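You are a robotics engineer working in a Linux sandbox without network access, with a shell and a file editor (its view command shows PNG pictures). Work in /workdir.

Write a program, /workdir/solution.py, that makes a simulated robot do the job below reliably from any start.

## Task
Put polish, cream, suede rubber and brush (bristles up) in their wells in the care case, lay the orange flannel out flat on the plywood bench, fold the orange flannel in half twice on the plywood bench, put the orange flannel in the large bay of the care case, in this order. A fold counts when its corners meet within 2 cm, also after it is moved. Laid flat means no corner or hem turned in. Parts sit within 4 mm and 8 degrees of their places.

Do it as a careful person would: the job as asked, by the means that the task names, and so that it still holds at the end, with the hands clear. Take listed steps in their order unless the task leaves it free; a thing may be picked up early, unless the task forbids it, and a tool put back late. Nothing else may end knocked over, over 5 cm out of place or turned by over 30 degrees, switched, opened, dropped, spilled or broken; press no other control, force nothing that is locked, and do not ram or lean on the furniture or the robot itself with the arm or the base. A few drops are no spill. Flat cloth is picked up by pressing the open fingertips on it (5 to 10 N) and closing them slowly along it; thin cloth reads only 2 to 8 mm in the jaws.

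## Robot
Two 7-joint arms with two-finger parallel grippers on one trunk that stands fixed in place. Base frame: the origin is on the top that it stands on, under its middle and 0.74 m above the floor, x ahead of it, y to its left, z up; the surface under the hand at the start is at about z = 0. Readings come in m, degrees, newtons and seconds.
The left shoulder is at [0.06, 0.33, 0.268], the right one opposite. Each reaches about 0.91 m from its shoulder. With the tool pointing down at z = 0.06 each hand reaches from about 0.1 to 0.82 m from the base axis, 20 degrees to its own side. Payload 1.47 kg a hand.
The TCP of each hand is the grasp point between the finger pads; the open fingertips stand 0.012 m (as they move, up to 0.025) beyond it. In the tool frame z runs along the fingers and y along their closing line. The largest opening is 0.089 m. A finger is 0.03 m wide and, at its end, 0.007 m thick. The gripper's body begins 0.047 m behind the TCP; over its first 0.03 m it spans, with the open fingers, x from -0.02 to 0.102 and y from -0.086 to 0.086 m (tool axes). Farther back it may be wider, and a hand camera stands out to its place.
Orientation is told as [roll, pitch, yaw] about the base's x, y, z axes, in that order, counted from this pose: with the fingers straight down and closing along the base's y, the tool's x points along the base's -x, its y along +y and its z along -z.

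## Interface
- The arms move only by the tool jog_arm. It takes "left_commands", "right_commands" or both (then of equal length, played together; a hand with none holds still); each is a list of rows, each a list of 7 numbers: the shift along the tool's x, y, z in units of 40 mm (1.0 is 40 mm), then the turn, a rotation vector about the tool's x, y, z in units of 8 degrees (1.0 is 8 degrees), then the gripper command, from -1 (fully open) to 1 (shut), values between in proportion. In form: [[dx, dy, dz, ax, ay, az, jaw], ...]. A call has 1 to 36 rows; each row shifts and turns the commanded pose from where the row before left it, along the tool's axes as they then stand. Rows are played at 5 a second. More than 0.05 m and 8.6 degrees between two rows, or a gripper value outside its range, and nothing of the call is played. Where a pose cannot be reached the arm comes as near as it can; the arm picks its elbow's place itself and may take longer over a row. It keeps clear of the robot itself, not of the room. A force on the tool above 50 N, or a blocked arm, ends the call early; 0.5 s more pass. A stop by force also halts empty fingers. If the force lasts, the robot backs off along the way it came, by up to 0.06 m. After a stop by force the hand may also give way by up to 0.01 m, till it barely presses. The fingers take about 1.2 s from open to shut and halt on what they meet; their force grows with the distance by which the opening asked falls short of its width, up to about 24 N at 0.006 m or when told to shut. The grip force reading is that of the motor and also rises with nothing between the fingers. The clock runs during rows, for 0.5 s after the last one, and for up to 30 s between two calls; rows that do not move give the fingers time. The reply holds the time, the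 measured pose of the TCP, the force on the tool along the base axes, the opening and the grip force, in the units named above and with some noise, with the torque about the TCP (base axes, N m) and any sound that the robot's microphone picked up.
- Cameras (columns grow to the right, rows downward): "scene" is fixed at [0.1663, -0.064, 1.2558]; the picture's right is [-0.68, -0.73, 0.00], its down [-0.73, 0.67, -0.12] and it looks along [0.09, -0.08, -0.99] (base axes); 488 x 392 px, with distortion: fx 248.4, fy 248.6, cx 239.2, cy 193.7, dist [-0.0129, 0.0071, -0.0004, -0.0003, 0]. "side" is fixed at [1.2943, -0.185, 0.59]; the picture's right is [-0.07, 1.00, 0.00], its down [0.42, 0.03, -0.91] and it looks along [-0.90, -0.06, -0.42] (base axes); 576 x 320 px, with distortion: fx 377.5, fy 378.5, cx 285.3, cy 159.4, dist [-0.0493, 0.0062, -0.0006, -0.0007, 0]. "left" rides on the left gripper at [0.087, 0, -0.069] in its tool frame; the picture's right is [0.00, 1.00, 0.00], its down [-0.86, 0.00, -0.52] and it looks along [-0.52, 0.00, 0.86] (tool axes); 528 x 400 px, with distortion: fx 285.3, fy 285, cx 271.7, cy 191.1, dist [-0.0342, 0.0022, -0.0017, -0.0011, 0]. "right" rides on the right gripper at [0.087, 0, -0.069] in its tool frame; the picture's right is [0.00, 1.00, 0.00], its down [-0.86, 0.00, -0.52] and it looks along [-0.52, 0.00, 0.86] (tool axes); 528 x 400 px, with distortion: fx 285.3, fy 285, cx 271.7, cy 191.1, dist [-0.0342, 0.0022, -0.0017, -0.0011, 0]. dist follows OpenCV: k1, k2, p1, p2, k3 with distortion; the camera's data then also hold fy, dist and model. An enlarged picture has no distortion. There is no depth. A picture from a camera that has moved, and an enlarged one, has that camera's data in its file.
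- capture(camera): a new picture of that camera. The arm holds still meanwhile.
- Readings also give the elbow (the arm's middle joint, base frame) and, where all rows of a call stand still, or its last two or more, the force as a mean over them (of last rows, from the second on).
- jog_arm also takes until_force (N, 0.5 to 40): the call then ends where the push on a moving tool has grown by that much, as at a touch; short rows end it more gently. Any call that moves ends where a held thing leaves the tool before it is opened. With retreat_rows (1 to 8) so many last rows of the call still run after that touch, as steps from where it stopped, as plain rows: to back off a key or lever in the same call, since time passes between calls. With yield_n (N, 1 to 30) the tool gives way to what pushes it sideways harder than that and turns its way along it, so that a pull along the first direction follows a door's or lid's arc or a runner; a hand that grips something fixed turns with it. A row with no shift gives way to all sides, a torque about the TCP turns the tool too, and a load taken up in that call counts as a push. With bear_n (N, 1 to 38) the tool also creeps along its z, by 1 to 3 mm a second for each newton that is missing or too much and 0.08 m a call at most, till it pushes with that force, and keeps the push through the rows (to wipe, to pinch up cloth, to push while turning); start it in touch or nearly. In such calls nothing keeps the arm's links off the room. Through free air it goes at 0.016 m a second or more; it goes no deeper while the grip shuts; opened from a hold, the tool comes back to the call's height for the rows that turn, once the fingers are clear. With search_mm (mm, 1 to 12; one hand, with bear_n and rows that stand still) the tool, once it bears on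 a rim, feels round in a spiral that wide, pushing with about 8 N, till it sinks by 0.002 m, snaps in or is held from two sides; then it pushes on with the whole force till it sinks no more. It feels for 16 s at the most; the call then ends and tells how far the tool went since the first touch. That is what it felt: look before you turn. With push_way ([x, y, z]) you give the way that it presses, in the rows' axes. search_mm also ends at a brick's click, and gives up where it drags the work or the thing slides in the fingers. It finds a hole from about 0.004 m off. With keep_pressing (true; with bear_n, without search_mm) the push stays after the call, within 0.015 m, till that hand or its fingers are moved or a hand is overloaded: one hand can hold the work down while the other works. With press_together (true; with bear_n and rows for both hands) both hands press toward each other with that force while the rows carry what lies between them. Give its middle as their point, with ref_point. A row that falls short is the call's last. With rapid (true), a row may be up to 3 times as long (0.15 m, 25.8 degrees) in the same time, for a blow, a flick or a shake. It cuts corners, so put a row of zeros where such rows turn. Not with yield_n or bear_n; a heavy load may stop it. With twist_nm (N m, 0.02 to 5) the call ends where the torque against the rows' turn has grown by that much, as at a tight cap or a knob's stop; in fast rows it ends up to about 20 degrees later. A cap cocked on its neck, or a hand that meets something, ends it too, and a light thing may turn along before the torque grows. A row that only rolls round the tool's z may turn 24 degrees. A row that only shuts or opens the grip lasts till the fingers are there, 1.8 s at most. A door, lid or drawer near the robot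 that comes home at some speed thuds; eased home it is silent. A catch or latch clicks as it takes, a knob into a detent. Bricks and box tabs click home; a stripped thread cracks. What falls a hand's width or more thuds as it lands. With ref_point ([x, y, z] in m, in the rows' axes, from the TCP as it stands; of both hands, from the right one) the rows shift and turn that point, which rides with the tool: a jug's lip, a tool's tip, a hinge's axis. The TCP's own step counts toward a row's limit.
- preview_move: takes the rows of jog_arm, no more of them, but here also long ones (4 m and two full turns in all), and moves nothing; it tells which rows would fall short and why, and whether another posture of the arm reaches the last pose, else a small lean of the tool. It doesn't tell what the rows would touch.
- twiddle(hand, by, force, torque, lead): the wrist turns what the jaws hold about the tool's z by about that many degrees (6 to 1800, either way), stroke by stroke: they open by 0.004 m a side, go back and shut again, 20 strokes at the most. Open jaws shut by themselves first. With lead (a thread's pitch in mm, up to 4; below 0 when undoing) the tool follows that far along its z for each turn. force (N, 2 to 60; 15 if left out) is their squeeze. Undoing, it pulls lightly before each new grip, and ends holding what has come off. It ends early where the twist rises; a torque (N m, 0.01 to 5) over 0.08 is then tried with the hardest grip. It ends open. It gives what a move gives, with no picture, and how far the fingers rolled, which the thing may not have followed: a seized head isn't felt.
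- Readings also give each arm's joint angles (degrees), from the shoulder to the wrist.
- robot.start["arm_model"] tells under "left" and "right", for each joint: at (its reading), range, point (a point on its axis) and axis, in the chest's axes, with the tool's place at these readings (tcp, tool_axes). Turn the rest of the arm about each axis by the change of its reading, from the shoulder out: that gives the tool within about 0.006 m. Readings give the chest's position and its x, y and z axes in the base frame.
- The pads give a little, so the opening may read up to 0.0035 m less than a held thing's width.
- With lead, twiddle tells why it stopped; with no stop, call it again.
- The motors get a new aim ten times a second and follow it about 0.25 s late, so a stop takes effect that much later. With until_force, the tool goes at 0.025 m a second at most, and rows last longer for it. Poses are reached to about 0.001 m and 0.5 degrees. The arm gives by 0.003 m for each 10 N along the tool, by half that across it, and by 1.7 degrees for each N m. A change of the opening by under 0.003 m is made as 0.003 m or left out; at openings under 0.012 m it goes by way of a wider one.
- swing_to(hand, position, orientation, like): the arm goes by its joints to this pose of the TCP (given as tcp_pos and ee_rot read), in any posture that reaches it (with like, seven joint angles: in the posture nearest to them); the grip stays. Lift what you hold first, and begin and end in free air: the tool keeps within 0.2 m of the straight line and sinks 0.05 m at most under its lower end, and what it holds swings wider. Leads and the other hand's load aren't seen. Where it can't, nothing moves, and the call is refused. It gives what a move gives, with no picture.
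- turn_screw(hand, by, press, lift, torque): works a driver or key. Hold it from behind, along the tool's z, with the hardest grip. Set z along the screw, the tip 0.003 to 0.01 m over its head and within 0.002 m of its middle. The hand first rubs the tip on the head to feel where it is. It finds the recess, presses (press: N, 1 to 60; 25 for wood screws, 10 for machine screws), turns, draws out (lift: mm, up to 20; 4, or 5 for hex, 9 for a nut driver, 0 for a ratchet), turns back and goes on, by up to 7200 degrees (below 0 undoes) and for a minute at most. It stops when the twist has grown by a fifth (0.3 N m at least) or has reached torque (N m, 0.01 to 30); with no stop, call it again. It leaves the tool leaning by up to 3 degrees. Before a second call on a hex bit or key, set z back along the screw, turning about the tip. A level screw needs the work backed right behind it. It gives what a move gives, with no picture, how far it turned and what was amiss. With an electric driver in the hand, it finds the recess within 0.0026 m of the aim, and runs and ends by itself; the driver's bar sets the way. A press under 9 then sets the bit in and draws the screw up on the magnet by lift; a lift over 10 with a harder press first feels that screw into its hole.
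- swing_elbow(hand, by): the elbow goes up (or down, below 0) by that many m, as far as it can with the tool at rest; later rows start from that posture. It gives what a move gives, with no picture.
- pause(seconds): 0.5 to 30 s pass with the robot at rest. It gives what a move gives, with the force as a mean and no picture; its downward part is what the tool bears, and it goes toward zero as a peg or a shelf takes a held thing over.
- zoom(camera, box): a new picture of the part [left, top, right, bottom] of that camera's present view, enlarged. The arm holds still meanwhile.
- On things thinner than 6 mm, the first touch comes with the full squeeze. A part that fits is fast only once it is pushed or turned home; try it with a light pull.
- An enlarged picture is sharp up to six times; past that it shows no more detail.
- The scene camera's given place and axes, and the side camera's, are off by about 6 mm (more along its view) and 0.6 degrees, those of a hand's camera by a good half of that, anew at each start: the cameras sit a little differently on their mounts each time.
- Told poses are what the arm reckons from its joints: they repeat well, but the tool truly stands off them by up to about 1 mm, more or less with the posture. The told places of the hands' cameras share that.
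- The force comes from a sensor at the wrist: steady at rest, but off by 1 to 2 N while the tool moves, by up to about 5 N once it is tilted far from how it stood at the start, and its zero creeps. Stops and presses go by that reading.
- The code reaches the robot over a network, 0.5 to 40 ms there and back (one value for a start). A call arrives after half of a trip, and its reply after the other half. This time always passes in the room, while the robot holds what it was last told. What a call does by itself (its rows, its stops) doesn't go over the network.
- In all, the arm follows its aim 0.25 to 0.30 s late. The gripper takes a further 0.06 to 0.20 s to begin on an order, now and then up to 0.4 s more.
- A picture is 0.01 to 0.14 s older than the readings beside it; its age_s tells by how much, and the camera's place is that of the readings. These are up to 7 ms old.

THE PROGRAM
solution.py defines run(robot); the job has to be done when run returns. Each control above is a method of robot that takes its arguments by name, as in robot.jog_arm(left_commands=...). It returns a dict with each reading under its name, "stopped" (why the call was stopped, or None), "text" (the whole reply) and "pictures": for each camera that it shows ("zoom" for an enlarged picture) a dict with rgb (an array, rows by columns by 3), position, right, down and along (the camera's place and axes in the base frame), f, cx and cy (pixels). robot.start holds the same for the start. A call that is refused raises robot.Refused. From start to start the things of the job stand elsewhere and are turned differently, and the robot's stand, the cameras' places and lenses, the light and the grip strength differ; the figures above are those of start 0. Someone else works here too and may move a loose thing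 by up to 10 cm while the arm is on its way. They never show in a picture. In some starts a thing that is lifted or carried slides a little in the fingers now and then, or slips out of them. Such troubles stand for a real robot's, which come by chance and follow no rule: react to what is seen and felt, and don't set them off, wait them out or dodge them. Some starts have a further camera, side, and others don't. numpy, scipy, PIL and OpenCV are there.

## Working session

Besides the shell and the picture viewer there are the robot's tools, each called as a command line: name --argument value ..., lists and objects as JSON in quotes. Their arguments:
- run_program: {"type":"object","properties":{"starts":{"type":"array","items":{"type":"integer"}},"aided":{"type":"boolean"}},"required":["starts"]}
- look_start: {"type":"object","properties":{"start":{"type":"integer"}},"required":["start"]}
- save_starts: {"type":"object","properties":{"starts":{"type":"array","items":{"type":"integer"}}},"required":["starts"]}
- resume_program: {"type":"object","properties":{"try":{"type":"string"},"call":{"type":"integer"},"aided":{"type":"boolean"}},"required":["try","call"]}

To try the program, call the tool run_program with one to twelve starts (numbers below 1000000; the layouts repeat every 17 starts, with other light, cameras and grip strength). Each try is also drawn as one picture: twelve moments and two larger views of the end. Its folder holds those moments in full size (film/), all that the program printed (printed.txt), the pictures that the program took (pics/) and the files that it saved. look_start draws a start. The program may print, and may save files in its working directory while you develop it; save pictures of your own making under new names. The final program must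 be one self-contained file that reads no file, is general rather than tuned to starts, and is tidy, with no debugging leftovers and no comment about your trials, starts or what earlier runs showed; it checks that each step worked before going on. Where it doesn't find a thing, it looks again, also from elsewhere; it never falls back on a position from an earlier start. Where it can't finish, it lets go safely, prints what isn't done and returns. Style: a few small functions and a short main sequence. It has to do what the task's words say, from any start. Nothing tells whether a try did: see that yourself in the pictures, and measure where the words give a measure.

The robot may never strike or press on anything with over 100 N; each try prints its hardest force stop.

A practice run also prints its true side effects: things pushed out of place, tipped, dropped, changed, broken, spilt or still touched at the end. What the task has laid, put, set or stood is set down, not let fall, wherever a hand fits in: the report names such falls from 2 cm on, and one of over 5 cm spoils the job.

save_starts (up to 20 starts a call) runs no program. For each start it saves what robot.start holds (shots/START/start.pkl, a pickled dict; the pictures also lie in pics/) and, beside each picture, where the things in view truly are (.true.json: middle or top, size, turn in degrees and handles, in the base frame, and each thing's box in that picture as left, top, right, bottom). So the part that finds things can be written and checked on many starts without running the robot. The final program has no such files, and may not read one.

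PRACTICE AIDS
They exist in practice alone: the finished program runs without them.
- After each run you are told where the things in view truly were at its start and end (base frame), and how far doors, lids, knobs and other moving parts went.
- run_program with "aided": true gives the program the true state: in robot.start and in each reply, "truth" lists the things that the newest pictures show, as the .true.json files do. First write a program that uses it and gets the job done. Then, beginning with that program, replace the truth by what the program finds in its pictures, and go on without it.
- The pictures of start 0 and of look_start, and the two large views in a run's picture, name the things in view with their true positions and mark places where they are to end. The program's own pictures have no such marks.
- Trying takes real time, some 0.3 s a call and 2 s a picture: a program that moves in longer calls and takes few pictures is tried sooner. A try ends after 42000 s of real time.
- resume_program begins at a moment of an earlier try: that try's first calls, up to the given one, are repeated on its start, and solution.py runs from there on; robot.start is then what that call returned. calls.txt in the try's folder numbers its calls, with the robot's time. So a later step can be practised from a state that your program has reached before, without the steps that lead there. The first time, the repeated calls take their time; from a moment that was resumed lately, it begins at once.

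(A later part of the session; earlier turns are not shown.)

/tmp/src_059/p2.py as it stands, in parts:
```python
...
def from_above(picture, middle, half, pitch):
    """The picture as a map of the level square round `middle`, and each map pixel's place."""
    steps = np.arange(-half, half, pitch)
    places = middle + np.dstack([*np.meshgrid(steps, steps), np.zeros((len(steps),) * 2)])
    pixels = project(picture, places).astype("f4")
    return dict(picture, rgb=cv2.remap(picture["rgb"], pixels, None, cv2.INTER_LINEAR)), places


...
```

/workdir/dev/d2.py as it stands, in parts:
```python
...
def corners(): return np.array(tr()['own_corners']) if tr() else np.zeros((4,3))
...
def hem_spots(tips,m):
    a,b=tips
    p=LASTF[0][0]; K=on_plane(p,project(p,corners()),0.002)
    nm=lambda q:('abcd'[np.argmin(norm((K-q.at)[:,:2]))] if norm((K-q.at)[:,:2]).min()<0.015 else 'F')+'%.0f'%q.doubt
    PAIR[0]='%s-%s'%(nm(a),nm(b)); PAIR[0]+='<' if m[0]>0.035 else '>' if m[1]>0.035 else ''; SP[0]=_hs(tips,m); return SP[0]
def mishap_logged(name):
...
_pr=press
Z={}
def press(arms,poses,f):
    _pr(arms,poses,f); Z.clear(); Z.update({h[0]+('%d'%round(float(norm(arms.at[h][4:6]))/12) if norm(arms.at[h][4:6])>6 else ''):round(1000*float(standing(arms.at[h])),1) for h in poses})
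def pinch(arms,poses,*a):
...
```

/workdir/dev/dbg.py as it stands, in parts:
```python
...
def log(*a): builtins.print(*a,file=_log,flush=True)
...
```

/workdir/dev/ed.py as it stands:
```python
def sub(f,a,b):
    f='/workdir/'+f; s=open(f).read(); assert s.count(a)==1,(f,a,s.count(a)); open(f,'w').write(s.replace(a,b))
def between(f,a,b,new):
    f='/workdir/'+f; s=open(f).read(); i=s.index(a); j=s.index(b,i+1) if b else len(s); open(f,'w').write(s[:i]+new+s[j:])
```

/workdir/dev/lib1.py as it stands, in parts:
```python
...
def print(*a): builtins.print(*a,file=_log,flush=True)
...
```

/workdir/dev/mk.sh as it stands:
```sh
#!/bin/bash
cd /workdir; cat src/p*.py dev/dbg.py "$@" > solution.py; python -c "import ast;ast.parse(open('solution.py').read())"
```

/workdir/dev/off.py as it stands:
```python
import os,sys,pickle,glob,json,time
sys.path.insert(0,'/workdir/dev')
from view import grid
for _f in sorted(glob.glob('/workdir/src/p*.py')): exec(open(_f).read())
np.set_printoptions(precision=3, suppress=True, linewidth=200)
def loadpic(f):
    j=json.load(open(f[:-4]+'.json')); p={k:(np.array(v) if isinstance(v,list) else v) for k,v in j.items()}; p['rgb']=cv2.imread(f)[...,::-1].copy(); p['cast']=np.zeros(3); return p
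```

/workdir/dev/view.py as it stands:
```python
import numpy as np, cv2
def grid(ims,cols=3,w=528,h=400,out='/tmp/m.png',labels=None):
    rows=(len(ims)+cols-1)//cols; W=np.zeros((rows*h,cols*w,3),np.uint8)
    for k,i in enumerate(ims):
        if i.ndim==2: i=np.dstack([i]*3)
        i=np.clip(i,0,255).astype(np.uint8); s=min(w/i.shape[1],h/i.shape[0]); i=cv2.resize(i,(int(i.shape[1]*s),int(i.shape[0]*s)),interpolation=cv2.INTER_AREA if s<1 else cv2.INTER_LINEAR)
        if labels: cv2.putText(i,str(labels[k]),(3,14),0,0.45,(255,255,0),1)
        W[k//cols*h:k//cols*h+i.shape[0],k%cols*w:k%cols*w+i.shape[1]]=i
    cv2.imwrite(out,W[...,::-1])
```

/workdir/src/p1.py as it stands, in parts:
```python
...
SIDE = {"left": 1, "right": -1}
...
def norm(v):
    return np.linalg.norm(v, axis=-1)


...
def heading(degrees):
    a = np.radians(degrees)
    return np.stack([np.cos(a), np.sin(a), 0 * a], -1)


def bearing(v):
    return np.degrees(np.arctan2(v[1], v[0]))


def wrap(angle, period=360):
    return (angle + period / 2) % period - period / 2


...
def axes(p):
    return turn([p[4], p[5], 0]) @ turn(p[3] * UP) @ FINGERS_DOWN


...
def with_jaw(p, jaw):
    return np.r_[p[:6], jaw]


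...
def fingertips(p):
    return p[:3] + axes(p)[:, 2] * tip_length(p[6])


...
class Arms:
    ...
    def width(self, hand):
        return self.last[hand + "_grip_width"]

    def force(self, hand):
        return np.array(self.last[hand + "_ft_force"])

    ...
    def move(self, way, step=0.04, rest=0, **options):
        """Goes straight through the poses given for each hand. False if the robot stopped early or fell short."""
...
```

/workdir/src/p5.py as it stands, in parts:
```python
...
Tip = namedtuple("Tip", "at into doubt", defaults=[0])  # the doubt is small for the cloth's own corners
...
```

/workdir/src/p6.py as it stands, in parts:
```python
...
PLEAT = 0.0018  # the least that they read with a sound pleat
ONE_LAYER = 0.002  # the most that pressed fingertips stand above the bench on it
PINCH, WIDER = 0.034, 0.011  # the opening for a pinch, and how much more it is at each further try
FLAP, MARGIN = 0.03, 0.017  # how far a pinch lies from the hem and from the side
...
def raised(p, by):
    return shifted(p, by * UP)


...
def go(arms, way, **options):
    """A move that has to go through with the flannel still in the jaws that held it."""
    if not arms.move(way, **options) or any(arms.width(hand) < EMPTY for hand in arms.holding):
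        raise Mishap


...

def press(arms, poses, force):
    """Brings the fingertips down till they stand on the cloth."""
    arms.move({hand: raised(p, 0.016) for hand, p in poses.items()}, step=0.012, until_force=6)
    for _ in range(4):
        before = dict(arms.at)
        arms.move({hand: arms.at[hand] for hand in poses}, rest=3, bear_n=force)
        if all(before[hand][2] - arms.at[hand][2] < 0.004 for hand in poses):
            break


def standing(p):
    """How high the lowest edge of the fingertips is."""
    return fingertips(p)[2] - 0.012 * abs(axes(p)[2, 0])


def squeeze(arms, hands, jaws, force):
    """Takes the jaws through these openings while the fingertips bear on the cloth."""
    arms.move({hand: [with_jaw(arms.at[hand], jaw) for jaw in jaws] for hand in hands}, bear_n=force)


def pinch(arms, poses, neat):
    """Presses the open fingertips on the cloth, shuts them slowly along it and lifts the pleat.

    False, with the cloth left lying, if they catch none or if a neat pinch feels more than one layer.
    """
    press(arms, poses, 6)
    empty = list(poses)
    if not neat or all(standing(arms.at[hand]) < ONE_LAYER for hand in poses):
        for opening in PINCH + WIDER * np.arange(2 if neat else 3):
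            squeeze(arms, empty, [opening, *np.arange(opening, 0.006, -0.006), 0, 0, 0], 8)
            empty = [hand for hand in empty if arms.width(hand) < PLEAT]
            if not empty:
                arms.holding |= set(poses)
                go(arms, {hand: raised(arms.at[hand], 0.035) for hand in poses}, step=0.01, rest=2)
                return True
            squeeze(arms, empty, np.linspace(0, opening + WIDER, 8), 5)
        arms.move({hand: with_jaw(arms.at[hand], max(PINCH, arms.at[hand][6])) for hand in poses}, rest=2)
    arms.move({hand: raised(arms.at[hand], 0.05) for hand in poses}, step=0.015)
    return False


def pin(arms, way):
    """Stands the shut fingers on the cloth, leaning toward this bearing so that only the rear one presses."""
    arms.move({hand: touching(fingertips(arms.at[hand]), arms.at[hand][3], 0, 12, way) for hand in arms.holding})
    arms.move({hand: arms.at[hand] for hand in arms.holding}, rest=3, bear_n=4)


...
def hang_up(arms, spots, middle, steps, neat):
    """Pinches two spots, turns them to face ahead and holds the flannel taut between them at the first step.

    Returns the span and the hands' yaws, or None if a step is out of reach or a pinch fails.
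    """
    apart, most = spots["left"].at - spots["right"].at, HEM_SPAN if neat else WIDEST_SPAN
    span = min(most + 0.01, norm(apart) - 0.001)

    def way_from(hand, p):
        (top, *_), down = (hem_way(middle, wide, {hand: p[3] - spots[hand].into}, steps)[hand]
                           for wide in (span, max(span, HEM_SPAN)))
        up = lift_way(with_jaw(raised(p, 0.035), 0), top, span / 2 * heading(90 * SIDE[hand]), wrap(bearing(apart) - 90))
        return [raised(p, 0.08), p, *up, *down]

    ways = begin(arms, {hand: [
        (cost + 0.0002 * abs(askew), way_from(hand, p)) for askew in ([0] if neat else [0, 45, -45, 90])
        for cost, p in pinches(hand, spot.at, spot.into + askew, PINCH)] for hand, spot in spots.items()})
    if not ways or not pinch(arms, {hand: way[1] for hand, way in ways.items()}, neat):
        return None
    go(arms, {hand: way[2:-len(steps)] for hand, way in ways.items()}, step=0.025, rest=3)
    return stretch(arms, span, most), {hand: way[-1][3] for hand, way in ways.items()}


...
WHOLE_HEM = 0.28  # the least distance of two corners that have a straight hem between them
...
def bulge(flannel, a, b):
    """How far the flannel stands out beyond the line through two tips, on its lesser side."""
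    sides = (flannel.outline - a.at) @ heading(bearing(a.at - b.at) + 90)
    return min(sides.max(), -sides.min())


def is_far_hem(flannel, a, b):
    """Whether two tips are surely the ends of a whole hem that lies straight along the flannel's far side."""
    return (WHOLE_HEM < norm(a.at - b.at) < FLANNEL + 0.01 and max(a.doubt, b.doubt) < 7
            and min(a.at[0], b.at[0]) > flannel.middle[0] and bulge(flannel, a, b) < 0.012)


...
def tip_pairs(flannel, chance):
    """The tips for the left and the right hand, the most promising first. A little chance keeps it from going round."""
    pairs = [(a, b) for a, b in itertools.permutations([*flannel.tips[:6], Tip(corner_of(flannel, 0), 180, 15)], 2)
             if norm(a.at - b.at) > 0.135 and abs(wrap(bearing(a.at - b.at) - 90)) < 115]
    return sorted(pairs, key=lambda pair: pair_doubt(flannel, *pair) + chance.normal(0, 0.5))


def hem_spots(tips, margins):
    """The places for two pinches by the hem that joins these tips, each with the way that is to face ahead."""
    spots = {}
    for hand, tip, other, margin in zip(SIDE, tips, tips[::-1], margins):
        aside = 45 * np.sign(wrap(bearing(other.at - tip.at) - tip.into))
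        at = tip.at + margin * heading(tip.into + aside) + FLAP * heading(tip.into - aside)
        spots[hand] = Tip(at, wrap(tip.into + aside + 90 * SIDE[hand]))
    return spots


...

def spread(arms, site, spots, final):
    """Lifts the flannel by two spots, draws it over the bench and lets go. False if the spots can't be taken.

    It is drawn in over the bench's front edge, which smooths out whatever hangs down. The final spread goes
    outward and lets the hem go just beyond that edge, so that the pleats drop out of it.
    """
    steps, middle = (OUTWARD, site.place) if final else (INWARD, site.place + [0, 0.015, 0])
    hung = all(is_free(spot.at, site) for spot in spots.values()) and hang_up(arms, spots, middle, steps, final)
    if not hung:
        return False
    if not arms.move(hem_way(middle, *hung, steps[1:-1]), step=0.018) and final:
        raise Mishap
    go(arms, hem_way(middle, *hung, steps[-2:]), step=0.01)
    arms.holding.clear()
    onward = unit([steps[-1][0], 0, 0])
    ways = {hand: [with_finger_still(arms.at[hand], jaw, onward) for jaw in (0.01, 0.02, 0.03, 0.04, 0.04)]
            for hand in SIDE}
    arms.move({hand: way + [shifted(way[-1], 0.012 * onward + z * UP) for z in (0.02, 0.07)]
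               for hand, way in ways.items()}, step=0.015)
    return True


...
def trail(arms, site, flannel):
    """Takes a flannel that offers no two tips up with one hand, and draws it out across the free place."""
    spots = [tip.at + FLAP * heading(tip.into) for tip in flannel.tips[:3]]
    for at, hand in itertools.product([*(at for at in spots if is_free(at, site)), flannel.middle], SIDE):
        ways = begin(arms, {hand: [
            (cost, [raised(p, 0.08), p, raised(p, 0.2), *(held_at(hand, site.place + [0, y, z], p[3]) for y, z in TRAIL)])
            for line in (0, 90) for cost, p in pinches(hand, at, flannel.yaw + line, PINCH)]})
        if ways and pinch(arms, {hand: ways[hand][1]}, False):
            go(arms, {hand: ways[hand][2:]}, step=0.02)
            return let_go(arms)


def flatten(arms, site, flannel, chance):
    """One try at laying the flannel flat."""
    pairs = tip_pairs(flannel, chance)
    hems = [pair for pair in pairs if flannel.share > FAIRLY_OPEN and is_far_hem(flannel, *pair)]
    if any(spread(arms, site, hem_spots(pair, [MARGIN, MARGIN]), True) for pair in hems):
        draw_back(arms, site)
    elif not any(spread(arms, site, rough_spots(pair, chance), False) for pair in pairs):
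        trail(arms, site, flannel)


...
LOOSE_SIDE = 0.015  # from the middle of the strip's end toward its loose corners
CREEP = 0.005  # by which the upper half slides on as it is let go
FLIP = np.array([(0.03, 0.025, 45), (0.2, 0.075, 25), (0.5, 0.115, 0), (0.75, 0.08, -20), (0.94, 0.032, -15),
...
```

```bash
cd /workdir; python - <<'E'
exec(open('dev/off.py').read())
ims=[]
for r in ('062_start50','062_start34','062_start46'):
    f=sorted(glob.glob('runs/%s/top_*f.pkl'%r))[-1]
    p,t,m=pickle.load(open(f,'rb')); c=np.array(t['centre']); print(p['rgb'].shape,p['f'],p['position'],m,c)
    plan,pl=from_above(p,np.r_[c[:2],0.02],0.11,0.11/250); ims.append(plan['rgb'])
grid(ims,3,500,500)
E
awk '$2>=844' runs/062_start50/calls.txt | tr '\n' ';'
```

```text
(399, 528, 3) 380.5 [ 0.452 -0.238  0.488] [ 0.456 -0.235  0.019] [ 0.456 -0.227  0.022]
(399, 528, 3) 380.5 [ 0.443 -0.232  0.483] [ 0.443 -0.234  0.019] [ 0.444 -0.226  0.021]
(399, 528, 3) 380.5 [ 0.391 -0.232  0.478] [ 0.392 -0.233  0.019] [ 0.396 -0.222  0.021]
572 848.0 s swing_to;573 848.0 s preview_move;574 849.3 s jog_arm;575 849.3 s preview_move;576 851.5 s jog_arm;577 853.0 s jog_arm;578 856.2 s jog_arm;579 859.5 s swing_to;580 859.5 s preview_move;581 861.0 s jog_arm;582 861.0 s zoom;583 864.3 s swing_to;584 868.9 s jog_arm;585 876.6 s jog_arm;586 880.4 s jog_arm;587 888.7 s jog_arm;588 890.3 s jog_arm;589 892.9 s jog_arm;590 893.9 s jog_arm;591 895.4 s swing_to;592 895.4 s preview_move;593 896.7 s jog_arm;594 896.8 s zoom;595 899.5 s swing_to;596 902.5 s swing_to;597 902.5 s zoom;598 905.8 s swing_to;
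```

View /tmp/m.png

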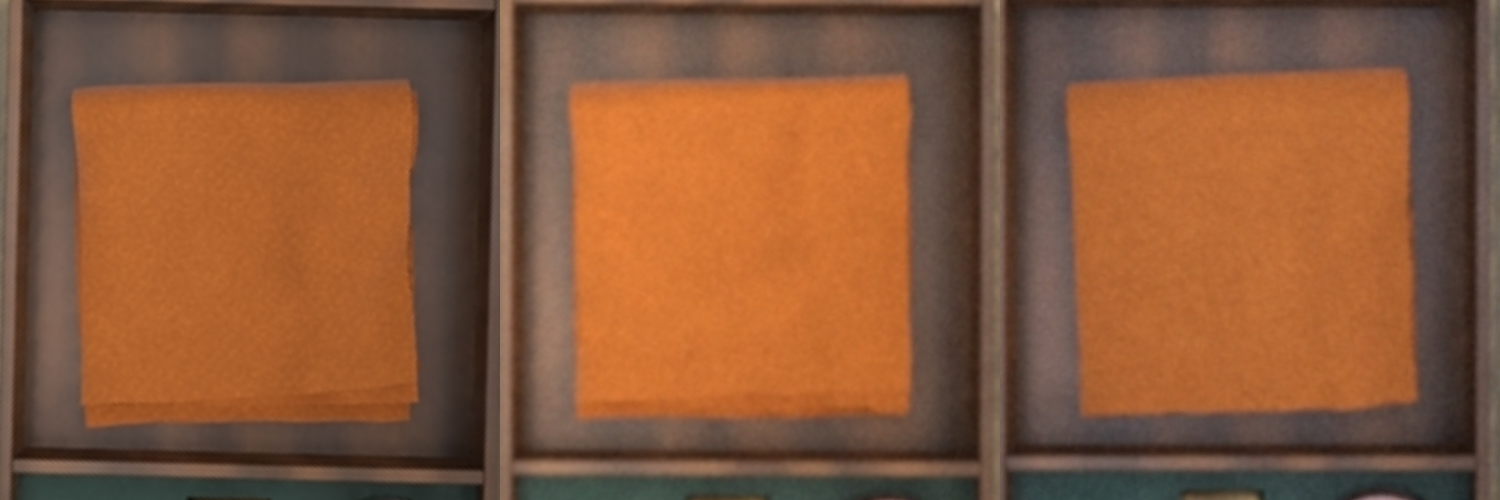

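```bash
cd /workdir; python - <<'E'
exec(open('dev/ed.py').read())
f='src/p6.py'
sub(f,"ONE_LAYER = 0.002  # the most that pressed fingertips stand above the bench on it\n","")
between(f,"def press(","def squeeze(",'''def press(arms, poses, force):
    """Brings the fingertips down till they stand on the cloth."""
    arms.move({hand: raised(p, 0.014) for hand, p in poses.items()}, step=0.012, until_force=6)
    for _ in range(8):
        arms.move({hand: arms.at[hand] for hand in poses}, rest=5, bear_n=force)
        if all(arms.force(hand)[2] > 0.7 * force for hand in poses):
            break


''')
between(f,"def pinch(arms","def pin(",'''def pinch(arms, poses, tries):
    """Presses the open fingertips on the cloth, shuts them along it and lifts the pleat. False if they catch none."""
    press(arms, poses, 6)
    empty = list(poses)
    for opening in PINCH + WIDER * np.arange(tries):
        squeeze(arms, empty, [opening, *np.arange(opening, 0.006, -0.006), 0, 0, 0], 8)
        empty = [hand for hand in empty if arms.width(hand) < PLEAT]
        if not empty:
            arms.holding |= set(poses)
            go(arms, {hand: raised(arms.at[hand], 0.035) for hand in poses}, step=0.01, rest=2)
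            return True
        squeeze(arms, empty, np.linspace(0, opening + WIDER, 8), 5)
    arms.move({hand: with_jaw(arms.at[hand], max(PINCH, arms.at[hand][6])) for hand in poses}, rest=2)
    arms.move({hand: raised(arms.at[hand], 0.05) for hand in poses}, step=0.015)
    return False


''')
sub(f,"for hand, way in ways.items()}, neat):","for hand, way in ways.items()}, 2 if neat else 3):")
sub(f,"{hand: ways[hand][1]}, False)","{hand: ways[hand][1]}, 3)")
sub(f,"CREEP = 0.005","CREEP = 0.002")
between(f,"def hem_spots(","def spread(",'''def hem_spots(tips, insets):
    """The places for two pinches, each so far (along, from) the hem that joins these tips, and the way to face ahead."""
    spots = {}
    skew = bearing([norm(tips[0].at - tips[1].at) - insets[0][0] - insets[1][0], insets[0][1] - insets[1][1]])
    for hand, tip, other, (along, inward) in zip(SIDE, tips, tips[::-1], insets):
        aside = 45 * np.sign(wrap(bearing(other.at - tip.at) - tip.into))
        at = tip.at + along * heading(tip.into + aside) + inward * heading(tip.into - aside)
        spots[hand] = Tip(at, wrap(tip.into + aside + 90 * SIDE[hand] + skew))
    return spots


def rough_spots(tips, chance):
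    """The same for any two tips. A short hem may be turned in at one end, so one pinch keeps away from its tip."""
    length = norm(tips[0].at - tips[1].at)
    insets = [(0.026, FLAP), (np.clip(length - 0.16, 0.026, 0.055 if length < WHOLE_HEM else 0.026), FLAP)]
    left, right = (np.log1p(tip.doubt) + chance.normal(0, 0.5) for tip in tips)
    return hem_spots(tips, insets if left < right else insets[::-1])


''')
sub(f,"hem_spots(pair, [MARGIN, MARGIN])","hem_spots(pair, [(MARGIN, FLAP)] * 2)")
f='dev/d2.py'
sub(f,"'<' if m[0]>0.035 else '>' if m[1]>0.035","'<' if m[0][0]>0.035 else '>' if m[1][0]>0.035")
sub(f,"Z={}\n","Z={}\ndef standing(p): return fingertips(p)[2] - 0.012 * abs(axes(p)[2, 0])\n")
sub(f,"    _pr(arms,poses,f); Z.clear();","    t=arms.robot.clock; _pr(arms,poses,f); Z.clear()\n    if min(arms.force(h)[2] for h in poses)<0.7*f or arms.robot.clock-t>12: log('   PRESS',f,'%.0fs'%(arms.robot.clock-t),[arms.force(h)[2] for h in poses])\n    pass;")
E
cat > dev/s1.py <<'E'
TMAX=1100
VAR={'A':[(0.026,0.03),(0.1,0.03)],'S1':[(0.026,0.085),(0.095,0.026)],'S2':[(0.026,0.115),(0.085,0.026)],'S0':[(0.026,0.075),(0.06,0.026)]}
K=[None]; _fl=flatten
def flatten(arms,site,flannel,chance):
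    if K[0] is None: K[0]=int(flannel.middle[0]*1e5)
    pairs=tip_pairs(flannel,chance); C=corners(); off=lambda t:norm((C-t.at)[:,:2]).min()
    if flannel.share>0.8 and any(is_far_hem(flannel,*p) for p in pairs):
        for p in pairs:
            if abs(wrap(bearing(p[0].at-p[1].at)-90))>60 and 0.24<norm(p[0].at-p[1].at)<0.285 and bulge(flannel,*p)<0.02 and spread(arms,site,hem_spots(p,[(0.022,0.03)]*2),False): log('   MAKE'); return
    elif flannel.share>0.68:
        for p in pairs[:2]:
            if abs(wrap(bearing(p[0].at-p[1].at)-90))<30 and 0.235<norm(p[0].at-p[1].at)<0.28 and max(map(off,p))>0.015:
                K[0]+=1; v=list(VAR)[K[0]%len(VAR)]
                if spread(arms,site,hem_spots(p,VAR[v][::1 if off(p[0])<off(p[1]) else -1]),False): log('   VAR',v); return
    _fl(arms,site,flannel,chance)
E
dev/mk.sh dev/d2.py dev/only.py dev/s1.py; python - <<'E'
exec(open('/workdir/dev/off.py').read())
a,b=Tip(np.array([.5,.35,0]),-135),Tip(np.array([.5,.08,0]),135)
for ins in ([(0.026,0.085),(0.095,0.026)],[(0.095,0.026),(0.026,0.085)]):
    s=hem_spots((a,b),ins); print(s, bearing(s['left'].at-s['right'].at)-90)
E
```

```text
{'left': Tip(at=array([0.415, 0.324, 0.   ]), into=np.float64(21.60223608407395), doubt=0), 'right': Tip(at=array([0.474, 0.175, 0.   ]), into=np.float64(21.60223608407395), doubt=0)} 21.60223608407395
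{'left': Tip(at=array([0.474, 0.255, 0.   ]), into=np.float64(-21.60223608407395), doubt=0), 'right': Tip(at=array([0.415, 0.106, 0.   ]), into=np.float64(-21.60223608407395), doubt=0)} -21.602236084073937
```

run_program --starts '[0,1,4,5,6,7,8,10,11,12]' --aided true

```text
start 0: the program ran to its end; ended at 992 s after 441 calls; force stops 0; side effects: none; picture: runs/064_start0/film.png
truly, at the start (base frame, m): red polish tin middle [0.272, -0.315, 0.025], turned 90.0 degrees; blue cream jar middle [0.285, 0.074, 0.02], turned -176.0 degrees; shoe brush middle [0.247, -0.17, 0.028], turned 169.0 degrees; grey suede rubber middle [0.292, -0.058, 0.024], turned -130.0 degrees; orange flannel middle [0.347, 0.228, 0.019], its own corners [[0.432, 0.246, 0.001], [0.34, 0.307, 0.001], [0.243, 0.209, 0.011], [0.421, 0.149, 0.005]], 28% lying open; plywood bench top [0.202, -0.21, 0.0], turned 90.0 degrees; large bay of the care case top [0.442, -0.233, 0.017], turned 90.0 degrees; wooden care case middle [0.442, -0.16, 0.027], turned 90.0 degrees; care kit board middle [0.387, -0.16, 0.006], turned 90.0 degrees
truly, at the end (base frame, m): red polish tin middle [0.272, -0.315, 0.025], turned 90.0 degrees; blue cream jar middle [0.164, 0.059, 0.02], turned -179.0 degrees; shoe brush middle [0.247, -0.17, 0.028], turned 169.0 degrees; grey suede rubber middle [0.292, -0.058, 0.024], turned -130.0 degrees; orange flannel middle [0.388, 0.253, 0.002], its own corners [[0.517, 0.414, 0.007], [0.546, 0.124, 0.001], [0.258, 0.094, 0.013], [0.231, 0.375, 0.001]], 97% lying open; plywood bench top [0.202, -0.21, 0.0], turned 90.0 degrees; large bay of the care case top [0.442, -0.233, 0.017], turned 90.0 degrees; near waist margin middle [0.22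, 0.726, 0.186], turned to 75.9 degrees (shut 0.0, open 80.0); far heel margin middle [0.158, 0.673, 0.186], turned to 74.5 degrees (shut 0.0, open 80.0); near ball margin middle [0.226, 0.779, 0.187], turned to 77.9 degrees (shut 0.0, open 80.0); far ball margin middle [0.15, 0.779, 0.186], turned to 76.6 degrees (shut 0.0, open 80.0)
truly, parts that move: near waist margin turns from 0 (shut) to 80 (open) degrees: 75.9 at the start, 75.9 to 75.9 on the way, 75.9 at the end; far heel margin turns from 0 (shut) to 80 (open) degrees: 74.5 at the start, 74.5 to 74.5 on the way, 74.5 at the end; near ball margin turns from 0 (shut) to 80 (open) degrees: 77.9 at the start, 77.9 to 77.9 on the way, 77.9 at the end; far waist margin turns from 0 (shut) to 80 (open) degrees: 74.1 at the start, 74.1 to 74.1 on the way, 74.1 at the end; far ball margin turns from 0 (shut) to 80 (open) degrees: 76.6 at the start, 76.6 to 76.6 on the way, 76.6 at the end
Not finished: flat

start 1: the program ran to its end; ended at 185 s after 96 calls; force stops 0; side effects: none; picture: runs/064_start1/film.png
truly, at the start (base frame, m): red polish tin middle [0.222, -0.365, 0.025], turned 90.0 degrees; blue cream jar middle [0.134, -0.107, 0.021], turned 119.0 degrees; shoe brush middle [0.153, -0.213, 0.026], turned 161.0 degrees; grey suede rubber middle [0.153, 0.005, 0.012], turned 36.0 degrees; orange flannel middle [0.257, 0.154, 0.018], its own corners [[0.348, 0.184, 0.013], [0.241, 0.222, 0.001], [0.165, 0.089, 0.001], [0.339, 0.09, 0.002]], 26% lying open; plywood bench top [0.152, -0.26, 0.0], turned 90.0 degrees; large bay of the care case top [0.392, -0.282, 0.017], turned 90.0 degrees; wooden care case middle [0.392, -0.21, 0.027], turned 90.0 degrees; care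 kit board middle [0.337, -0.21, 0.006], turned 90.0 degrees
truly, at the end (base frame, m): red polish tin middle [0.222, -0.365, 0.025], turned 90.0 degrees; blue cream jar middle [0.134, -0.107, 0.021], turned 119.0 degrees; shoe brush middle [0.153, -0.213, 0.026], turned 161.0 degrees; grey suede rubber middle [0.153, 0.005, 0.012], turned 36.0 degrees; orange flannel middle [0.383, 0.163, 0.001], its own corners [[0.236, 0.309, 0.001], [0.532, 0.31, 0.001], [0.531, 0.017, 0.001], [0.239, 0.02, 0.001]], 100% lying open; plywood bench top [0.152, -0.26, 0.0], turned 90.0 degrees; large bay of the care case top [0.392, -0.282, 0.017], turned 90.0 degrees; near heel margin middle [0.166, 0.623, 0.186], turned to 77.1 degrees (shut 0.0, open 80.0); near waist margin middle [0.17, 0.676, 0.186], turned to 75.9 degrees (shut 0.0, open 80.0); far heel margin middle [0.108, 0.623, 0.186], turned to 74.5 degrees (shut 0.0, open 80.0); near ball margin middle [0.176, 0.729, 0.187], turned to 77.9 degrees (shut 0.0, open 80.0); far waist margin middle [0.104, 0.676, 0.186], turned to 74.1 degrees (shut 0.0, open 80.0); far ball margin middle [0.1, 0.729, 0.186], turned to 76.6 degrees (shut 0.0, open 80.0)
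truly, parts that move: near heel margin turns from 0 (shut) to 80 (open) degrees: 77.1 at the start, 77.1 to 77.1 on the way, 77.1 at the end; near waist margin turns from 0 (shut) to 80 (open) degrees: 75.9 at the start, 75.9 to 75.9 on the way, 75.9 at the end; far heel margin turns from 0 (shut) to 80 (open) degrees: 74.5 at the start, 74.5 to 74.5 on the way, 74.5 at the end; near ball margin turns from 0 (shut) to 80 (open) degrees: 77.9 at the start, 77.9 to 77.9 on the way, 77.9 at the end; far waist margin turns from 0 (shut) to 80 (open) degrees: 74.1 at the start, 74.1 to 74.1 on the way, 74.1 at the end; far ball margin turns from 0 (shut) to 80 (open) degrees: 76.6 at the start, 76.6 to 76.6 on the way, 76.6 at the end
Not finished: flat

start 4: the program ran to its end; ended at 331 s after 158 calls; force stops 0; side effects: none; picture: runs/064_start4/film.png
truly, at the start (base frame, m): red polish tin middle [0.222, -0.315, 0.025], turned 90.0 degrees; blue cream jar middle [0.148, 0.053, 0.021], turned -117.0 degrees; shoe brush middle [0.222, -0.195, 0.028], turned 90.0 degrees; grey suede rubber middle [0.155, -0.044, 0.021], turned 163.0 degrees; orange flannel middle [0.32, 0.152, 0.016], its own corners [[0.392, 0.196, 0.001], [0.285, 0.228, 0.002], [0.223, 0.127, 0.023], [0.443, 0.113, 0.003]], 33% lying open; plywood bench top [0.152, -0.21, 0.0], turned 90.0 degrees; large bay of the care case top [0.392, -0.232, 0.017], turned 90.0 degrees; wooden care case middle [0.392, -0.16, 0.027], turned 90.0 degrees; care kit board middle [0.337, -0.16, 0.006], turned 90.0 degrees
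truly, at the end (base frame, m): red polish tin middle [0.222, -0.315, 0.025], turned 90.0 degrees; blue cream jar middle [0.148, 0.053, 0.021], turned -117.0 degrees; shoe brush middle [0.222, -0.195, 0.028], turned 90.0 degrees; grey suede rubber middle [0.155, -0.044, 0.021], turned 163.0 degrees; orange flannel middle [0.384, 0.213, 0.001], its own corners [[0.236, 0.36, 0.001], [0.533, 0.359, 0.001], [0.532, 0.064, 0.001], [0.237, 0.072, 0.001]], 100% lying open; plywood bench top [0.152, -0.21, 0.0], turned 90.0 degrees; large bay of the care case top [0.392, -0.232, 0.017], turned 90.0 degrees; near heel margin middle [0.166, 0.673, 0.186], turned to 77.1 degrees (shut 0.0, open 80.0); near waist margin middle [0.17, 0.726, 0.186], turned to 75.9 degrees (shut 0.0, open 80.0); far heel margin middle [0.108, 0.673, 0.186], turned to 74.5 degrees (shut 0.0, open 80.0); near ball margin middle [0.176, 0.779, 0.187], turned to 77.9 degrees (shut 0.0, open 80.0); far waist margin middle [0.104, 0.726, 0.186], turned to 74.1 degrees (shut 0.0, open 80.0); far ball margin middle [0.1, 0.779, 0.186], turned to 76.6 degrees (shut 0.0, open 80.0)
truly, parts that move: near heel margin turns from 0 (shut) to 80 (open) degrees: 77.1 at the start, 77.1 to 77.1 on the way, 77.1 at the end; near waist margin turns from 0 (shut) to 80 (open) degrees: 75.9 at the start, 75.9 to 75.9 on the way, 75.9 at the end; far heel margin turns from 0 (shut) to 80 (open) degrees: 74.5 at the start, 74.5 to 74.5 on the way, 74.5 at the end; near ball margin turns from 0 (shut) to 80 (open) degrees: 77.9 at the start, 77.9 to 77.9 on the way, 77.9 at the end; far waist margin turns from 0 (shut) to 80 (open) degrees: 74.1 at the start, 74.1 to 74.1 on the way, 74.1 at the end; far ball margin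 turns from 0 (shut) to 80 (open) degrees: 76.6 at the start, 76.6 to 76.6 on the way, 76.6 at the end
Not finished: flat

start 5: the program ran to its end; ended at 665 s after 291 calls; force stops 0; side effects: none; picture: runs/064_start5/film.png
truly, at the start (base frame, m): red polish tin middle [0.222, -0.315, 0.025], turned 90.0 degrees; blue cream jar middle [0.188, -0.003, 0.033], turned -89.0 degrees; shoe brush middle [0.222, -0.195, 0.028], turned 90.0 degrees; grey suede rubber middle [0.152, -0.08, 0.02], turned -146.0 degrees; orange flannel middle [0.249, 0.14, 0.021], its own corners [[0.339, 0.163, 0.001], [0.253, 0.209, 0.002], [0.144, 0.153, 0.001], [0.285, 0.056, 0.004]], 27% lying open; plywood bench top [0.152, -0.21, 0.0], turned 90.0 degrees; large bay of the care case top [0.392, -0.232, 0.017], turned 90.0 degrees; wooden care case middle [0.392, -0.16, 0.027], turned 90.0 degrees; care kit board middle [0.337, -0.16, 0.006], turned 90.0 degrees
truly, at the end (base frame, m): red polish tin middle [0.222, -0.315, 0.025], turned 90.0 degrees; blue cream jar middle [0.188, -0.003, 0.033], turned -89.0 degrees; shoe brush middle [0.222, -0.195, 0.028], turned 90.0 degrees; grey suede rubber middle [0.152, -0.08, 0.02], turned -146.0 degrees; orange flannel middle [0.379, 0.208, 0.002], its own corners [[0.531, 0.354, 0.003], [0.234, 0.35, 0.003], [0.228, 0.062, 0.001], [0.523, 0.059, 0.006]], 100% lying open; plywood bench top [0.152, -0.21, 0.0], turned 90.0 degrees; large bay of the care case top [0.392, -0.232, 0.017], turned 90.0 degrees; near heel margin middle [0.166, 0.673, 0.186], turned to 77.1 degrees (shut 0.0, open 80.0); near waist margin middle [0.17, 0.726, 0.186], turned to 75.9 degrees (shut 0.0, open 80.0);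 far heel margin middle [0.108, 0.673, 0.186], turned to 74.5 degrees (shut 0.0, open 80.0); near ball margin middle [0.176, 0.779, 0.187], turned to 77.9 degrees (shut 0.0, open 80.0); far waist margin middle [0.104, 0.726, 0.186], turned to 74.1 degrees (shut 0.0, open 80.0); far ball margin middle [0.1, 0.779, 0.186], turned to 76.6 degrees (shut 0.0, open 80.0)
truly, parts that move: near heel margin turns from 0 (shut) to 80 (open) degrees: 77.1 at the start, 77.1 to 77.1 on the way, 77.1 at the end; near waist margin turns from 0 (shut) to 80 (open) degrees: 75.9 at the start, 75.9 to 75.9 on the way, 75.9 at the end; far heel margin turns from 0 (shut) to 80 (open) degrees: 74.5 at the start, 74.5 to 74.5 on the way, 74.5 at the end; near ball margin turns from 0 (shut) to 80 (open) degrees: 77.9 at the start, 77.9 to 77.9 on the way, 77.9 at the end; far waist margin turns from 0 (shut) to 80 (open) degrees: 74.1 at the start, 74.1 to 74.1 on the way, 74.1 at the end; far ball margin turns from 0 (shut) to 80 (open) degrees: 76.6 at the start, 76.6 to 76.6 on the way, 76.6 at the end
Not finished: flat

start 6: the program ran to its end; ended at 897 s after 410 calls; force stops 0; side effects: none; picture: runs/064_start6/film.png
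truly, at the start (base frame, m): red polish tin middle [0.222, -0.315, 0.025], turned 90.0 degrees; blue cream jar middle [0.138, 0.018, 0.021], turned 156.0 degrees; shoe brush middle [0.222, -0.195, 0.028], turned 90.0 degrees; grey suede rubber middle [0.138, -0.055, 0.016], turned -90.0 degrees; orange flannel middle [0.274, 0.186, 0.016], its own corners [[0.365, 0.192, 0.001], [0.273, 0.252, 0.002], [0.18, 0.205, 0.01], [0.352, 0.089, 0.003]], 30% lying open; plywood bench top [0.152, -0.21, 0.0], turned 90.0 degrees; large bay of the care case top [0.392, -0.232, 0.017], turned 90.0 degrees; wooden care case middle [0.392, -0.16, 0.027], turned 90.0 degrees; care kit board middle [0.337, -0.16, 0.006], turned 90.0 degrees
truly, at the end (base frame, m): red polish tin middle [0.222, -0.315, 0.025], turned 90.0 degrees; blue cream jar middle [0.138, 0.018, 0.021], turned 156.0 degrees; shoe brush middle [0.222, -0.195, 0.028], turned 90.0 degrees; grey suede rubber middle [0.138, -0.055, 0.016], turned -90.0 degrees; orange flannel middle [0.381, 0.212, 0.002], its own corners [[0.241, 0.358, 0.001], [0.529, 0.357, 0.001], [0.529, 0.063, 0.001], [0.235, 0.078, 0.001]], 100% lying open; plywood bench top [0.152, -0.21, 0.0], turned 90.0 degrees; large bay of the care case top [0.392, -0.232, 0.017], turned 90.0 degrees
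Not finished: flat

start 7: the program ran to its end; ended at 551 s after 245 calls; force stops 0; side effects: none; picture: runs/064_start7/film.png
truly, at the start (base frame, m): red polish tin middle [0.272, -0.365, 0.025], turned 90.0 degrees; blue cream jar middle [0.171, -0.126, 0.02], turned -86.0 degrees; shoe brush middle [0.272, -0.245, 0.028], turned 90.0 degrees; grey suede rubber middle [0.237, 0.026, 0.012], turned 2.0 degrees; orange flannel middle [0.413, 0.148, 0.016], its own corners [[0.505, 0.155, 0.012], [0.412, 0.21, 0.001], [0.284, 0.132, 0.005], [0.447, 0.062, 0.001]], 31% lying open; plywood bench top [0.202, -0.26, 0.0], turned 90.0 degrees; large bay of the care case top [0.442, -0.282, 0.017], turned 90.0 degrees; wooden care case middle [0.442, -0.21, 0.027], turned 90.0 degrees; care kit board middle [0.387, -0.21, 0.006], turned 90.0 degrees
truly, at the end (base frame, m): red polish tin middle [0.272, -0.365, 0.025], turned 90.0 degrees; blue cream jar middle [0.171, -0.126, 0.02], turned -86.0 degrees; shoe brush middle [0.272, -0.245, 0.028], turned 90.0 degrees; grey suede rubber middle [0.203, 0.013, 0.012], turned 35.0 degrees; orange flannel middle [0.428, 0.162, 0.001], its own corners [[0.57, 0.009, 0.001], [0.276, 0.023, 0.001], [0.289, 0.315, 0.001], [0.581, 0.303, 0.001]], 100% lying open; plywood bench top [0.202, -0.26, 0.0], turned 90.0 degrees; large bay of the care case top [0.442, -0.282, 0.017], turned 90.0 degrees
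Not finished: flat

start 8: the program ran to its end; ended at 1129 s after 504 calls; force stops 0; side effects: none; picture: runs/064_start8/film.png
truly, at the start (base frame, m): red polish tin middle [0.222, -0.315, 0.025], turned 90.0 degrees; blue cream jar middle [0.194, -0.041, 0.033], turned 144.0 degrees; shoe brush middle [0.222, -0.195, 0.028], turned 90.0 degrees; grey suede rubber middle [0.158, -0.124, 0.021], turned -170.0 degrees; orange flannel middle [0.305, 0.166, 0.017], its own corners [[0.391, 0.169, 0.007], [0.304, 0.236, 0.002], [0.202, 0.164, 0.006], [0.347, 0.075, 0.005]], 29% lying open; plywood bench top [0.152, -0.21, 0.0], turned 90.0 degrees; large bay of the care case top [0.392, -0.232, 0.017], turned 90.0 degrees; wooden care case middle [0.392, -0.16, 0.027], turned 90.0 degrees; care kit board middle [0.337, -0.16, 0.006], turned 90.0 degrees
truly, at the end (base frame, m): red polish tin middle [0.222, -0.315, 0.025], turned 90.0 degrees; blue cream jar middle [0.194, -0.041, 0.033], turned 144.0 degrees; shoe brush middle [0.222, -0.195, 0.028], turned 90.0 degrees; grey suede rubber middle [0.158, -0.124, 0.021], turned -170.0 degrees; orange flannel middle [0.327, 0.22, 0.002], its own corners [[0.188, 0.082, 0.002], [0.191, 0.315, 0.007], [0.471, 0.312, 0.008], [0.474, 0.076, 0.001]], 89% lying open; plywood bench top [0.152, -0.21, 0.0], turned 90.0 degrees; large bay of the care case top [0.392, -0.232, 0.017], turned 90.0 degrees; near heel margin middle [0.166, 0.673, 0.186], turned to 77.1 degrees (shut 0.0, open 80.0); near waist margin middle [0.17, 0.726, 0.186], turned to 75.9 degrees (shut 0.0, open 80.0); far heel margin middle [0.108, 0.673, 0.186], turned to 74.5 degrees (shut 0.0, open 80.0)
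truly, parts that move: near heel margin turns from 0 (shut) to 80 (open) degrees: 77.1 at the start, 77.1 to 77.1 on the way, 77.1 at the end; near waist margin turns from 0 (shut) to 80 (open) degrees: 75.9 at the start, 75.9 to 75.9 on the way, 75.9 at the end; far heel margin turns from 0 (shut) to 80 (open) degrees: 74.5 at the start, 74.5 to 74.5 on the way, 74.5 at the end
Not finished: practice limit

start 10: the program ran to its end; ended at 1119 s after 498 calls; force stops 0; side effects: none; picture: runs/064_start10/film.png
truly, at the start (base frame, m): red polish tin middle [0.222, -0.315, 0.025], turned 90.0 degrees; blue cream jar middle [0.209, 0.079, 0.02], turned -178.0 degrees; shoe brush middle [0.222, -0.195, 0.028], turned 90.0 degrees; grey suede rubber middle [0.153, -0.123, 0.02], turned -165.0 degrees; orange flannel middle [0.304, 0.206, 0.018], its own corners [[0.373, 0.253, 0.001], [0.268, 0.269, 0.002], [0.21, 0.138, 0.001], [0.411, 0.174, 0.004]], 32% lying open; large bay of the care case top [0.392, -0.233, 0.017], turned 90.0 degrees; wooden care case middle [0.392, -0.16, 0.027], turned 90.0 degrees; care kit board middle [0.337, -0.16, 0.006], turned 90.0 degrees
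truly, at the end (base frame, m): red polish tin middle [0.222, -0.315, 0.025], turned 90.0 degrees; blue cream jar middle [0.16, 0.05, 0.02], turned -147.0 degrees; shoe brush middle [0.222, -0.195, 0.028], turned 90.0 degrees; grey suede rubber middle [0.153, -0.123, 0.02], turned -165.0 degrees; orange flannel middle [0.331, 0.278, 0.003], its own corners [[0.469, 0.138, 0.006], [0.474, 0.425, 0.004], [0.307, 0.373, 0.003], [0.235, 0.136, 0.01]], 85% lying open; plywood bench top [0.152, -0.21, 0.0], turned 90.0 degrees; large bay of the care case top [0.392, -0.233, 0.017], turned 90.0 degrees; near waist margin middle [0.17, 0.726, 0.186], turned to 75.9 degrees (shut 0.0, open 80.0)
truly, parts that move: near waist margin turns from 0 (shut) to 80 (open) degrees: 75.9 at the start, 75.9 to 75.9 on the way, 75.9 at the end
Not finished: practice limit

start 11: the program ran to its end; ended at 829 s after 373 calls; force stops 0; side effects: none; picture: runs/064_start11/film.png
truly, at the start (base frame, m): red polish tin middle [0.222, -0.315, 0.025], turned 90.0 degrees; blue cream jar middle [0.13, -0.108, 0.021], turned -84.0 degrees; shoe brush middle [0.222, -0.195, 0.028], turned 90.0 degrees; grey suede rubber middle [0.125, -0.019, 0.012], turned 5.0 degrees; orange flannel middle [0.381, 0.199, 0.017], its own corners [[0.472, 0.214, 0.001], [0.364, 0.272, 0.002], [0.271, 0.184, 0.001], [0.473, 0.125, 0.003]], 32% lying open; plywood bench top [0.152, -0.21, 0.0], turned 90.0 degrees; large bay of the care case top [0.392, -0.232, 0.017], turned 90.0 degrees; wooden care case middle [0.392, -0.16, 0.027], turned 90.0 degrees; care kit board middle [0.337, -0.16, 0.006], turned 90.0 degrees
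truly, at the end (base frame, m): red polish tin middle [0.222, -0.315, 0.025], turned 90.0 degrees; blue cream jar middle [0.13, -0.108, 0.021], turned -84.0 degrees; shoe brush middle [0.222, -0.195, 0.028], turned 90.0 degrees; grey suede rubber middle [0.125, -0.019, 0.012], turned 5.0 degrees; orange flannel middle [0.381, 0.21, 0.001], its own corners [[0.232, 0.063, 0.004], [0.233, 0.352, 0.001], [0.53, 0.358, 0.001], [0.527, 0.062, 0.006]], 100% lying open; plywood bench top [0.152, -0.21, 0.0], turned 90.0 degrees; large bay of the care case top [0.392, -0.232, 0.017], turned 90.0 degrees
Not finished: flat

start 12: the program ran to its end; ended at 1118 s after 498 calls; force stops 0; side effects: none; picture: runs/064_start12/film.png
truly, at the start (base frame, m): red polish tin middle [0.222, -0.315, 0.025], turned 90.0 degrees; blue cream jar middle [0.147, -0.031, 0.026], turned 64.0 degrees; shoe brush middle [0.199, -0.164, 0.028], turned 166.0 degrees; grey suede rubber middle [0.141, 0.04, 0.012], turned 168.0 degrees; orange flannel middle [0.282, 0.147, 0.019], its own corners [[0.37, 0.157, 0.001], [0.267, 0.213, 0.002], [0.181, 0.149, 0.003], [0.359, 0.062, 0.004]], 29% lying open; plywood bench top [0.152, -0.21, 0.0], turned 90.0 degrees; large bay of the care case top [0.392, -0.232, 0.017], turned 90.0 degrees; wooden care case middle [0.392, -0.16, 0.027], turned 90.0 degrees; care kit board middle [0.337, -0.16, 0.006], turned 90.0 degrees
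truly, at the end (base frame, m): red polish tin middle [0.222, -0.315, 0.025], turned 90.0 degrees; blue cream jar middle [0.147, -0.031, 0.026], turned 64.0 degrees; shoe brush middle [0.199, -0.164, 0.028], turned 166.0 degrees; grey suede rubber middle [0.141, 0.04, 0.012], turned 168.0 degrees; orange flannel middle [0.33, 0.24, 0.003], its own corners [[0.236, 0.101, 0.001], [0.204, 0.328, 0.026], [0.472, 0.341, 0.008], [0.475, 0.101, 0.001]], 82% lying open; plywood bench top [0.152, -0.21, 0.0], turned 90.0 degrees; large bay of the care case top [0.392, -0.232, 0.017], turned 90.0 degrees; near heel margin middle [0.166, 0.673, 0.186], turned to 77.1 degrees (shut 0.0, open 80.0); near waist margin middle [0.17, 0.726, 0.186], turned to 75.9 degrees (shut 0.0, open 80.0); far heel margin middle [0.108, 0.673, 0.186], turned to 74.5 degrees (shut 0.0, open 80.0); near ball margin middle [0.176, 0.779, 0.187], turned to 77.9 degrees (shut 0.0, open 80.0); far waist margin middle [0.104, 0.726, 0.186], turned to 74.1 degrees (shut 0.0, open 80.0); far ball margin middle [0.1, 0.779, 0.186], turned to 76.6 degrees (shut 0.0, open 80.0)
truly, parts that move: near heel margin turns from 0 (shut) to 80 (open) degrees: 77.1 at the start, 77.1 to 77.1 on the way, 77.1 at the end; near waist margin turns from 0 (shut) to 80 (open) degrees: 75.9 at the start, 75.9 to 75.9 on the way, 75.9 at the end; far heel margin turns from 0 (shut) to 80 (open) degrees: 74.5 at the start, 74.5 to 74.5 on the way, 74.5 at the end; near ball margin turns from 0 (shut) to 80 (open) degrees: 77.9 at the start, 77.9 to 77.9 on the way, 77.9 at the end; far waist margin turns from 0 (shut) to 80 (open) degrees: 74.1 at the start, 74.1 to 74.1 on the way, 74.1 at the end; far ball margin turns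 from 0 (shut) to 80 (open) degrees: 76.6 at the start, 76.6 to 76.6 on the way, 76.6 at the end
Not finished: practice limit
```

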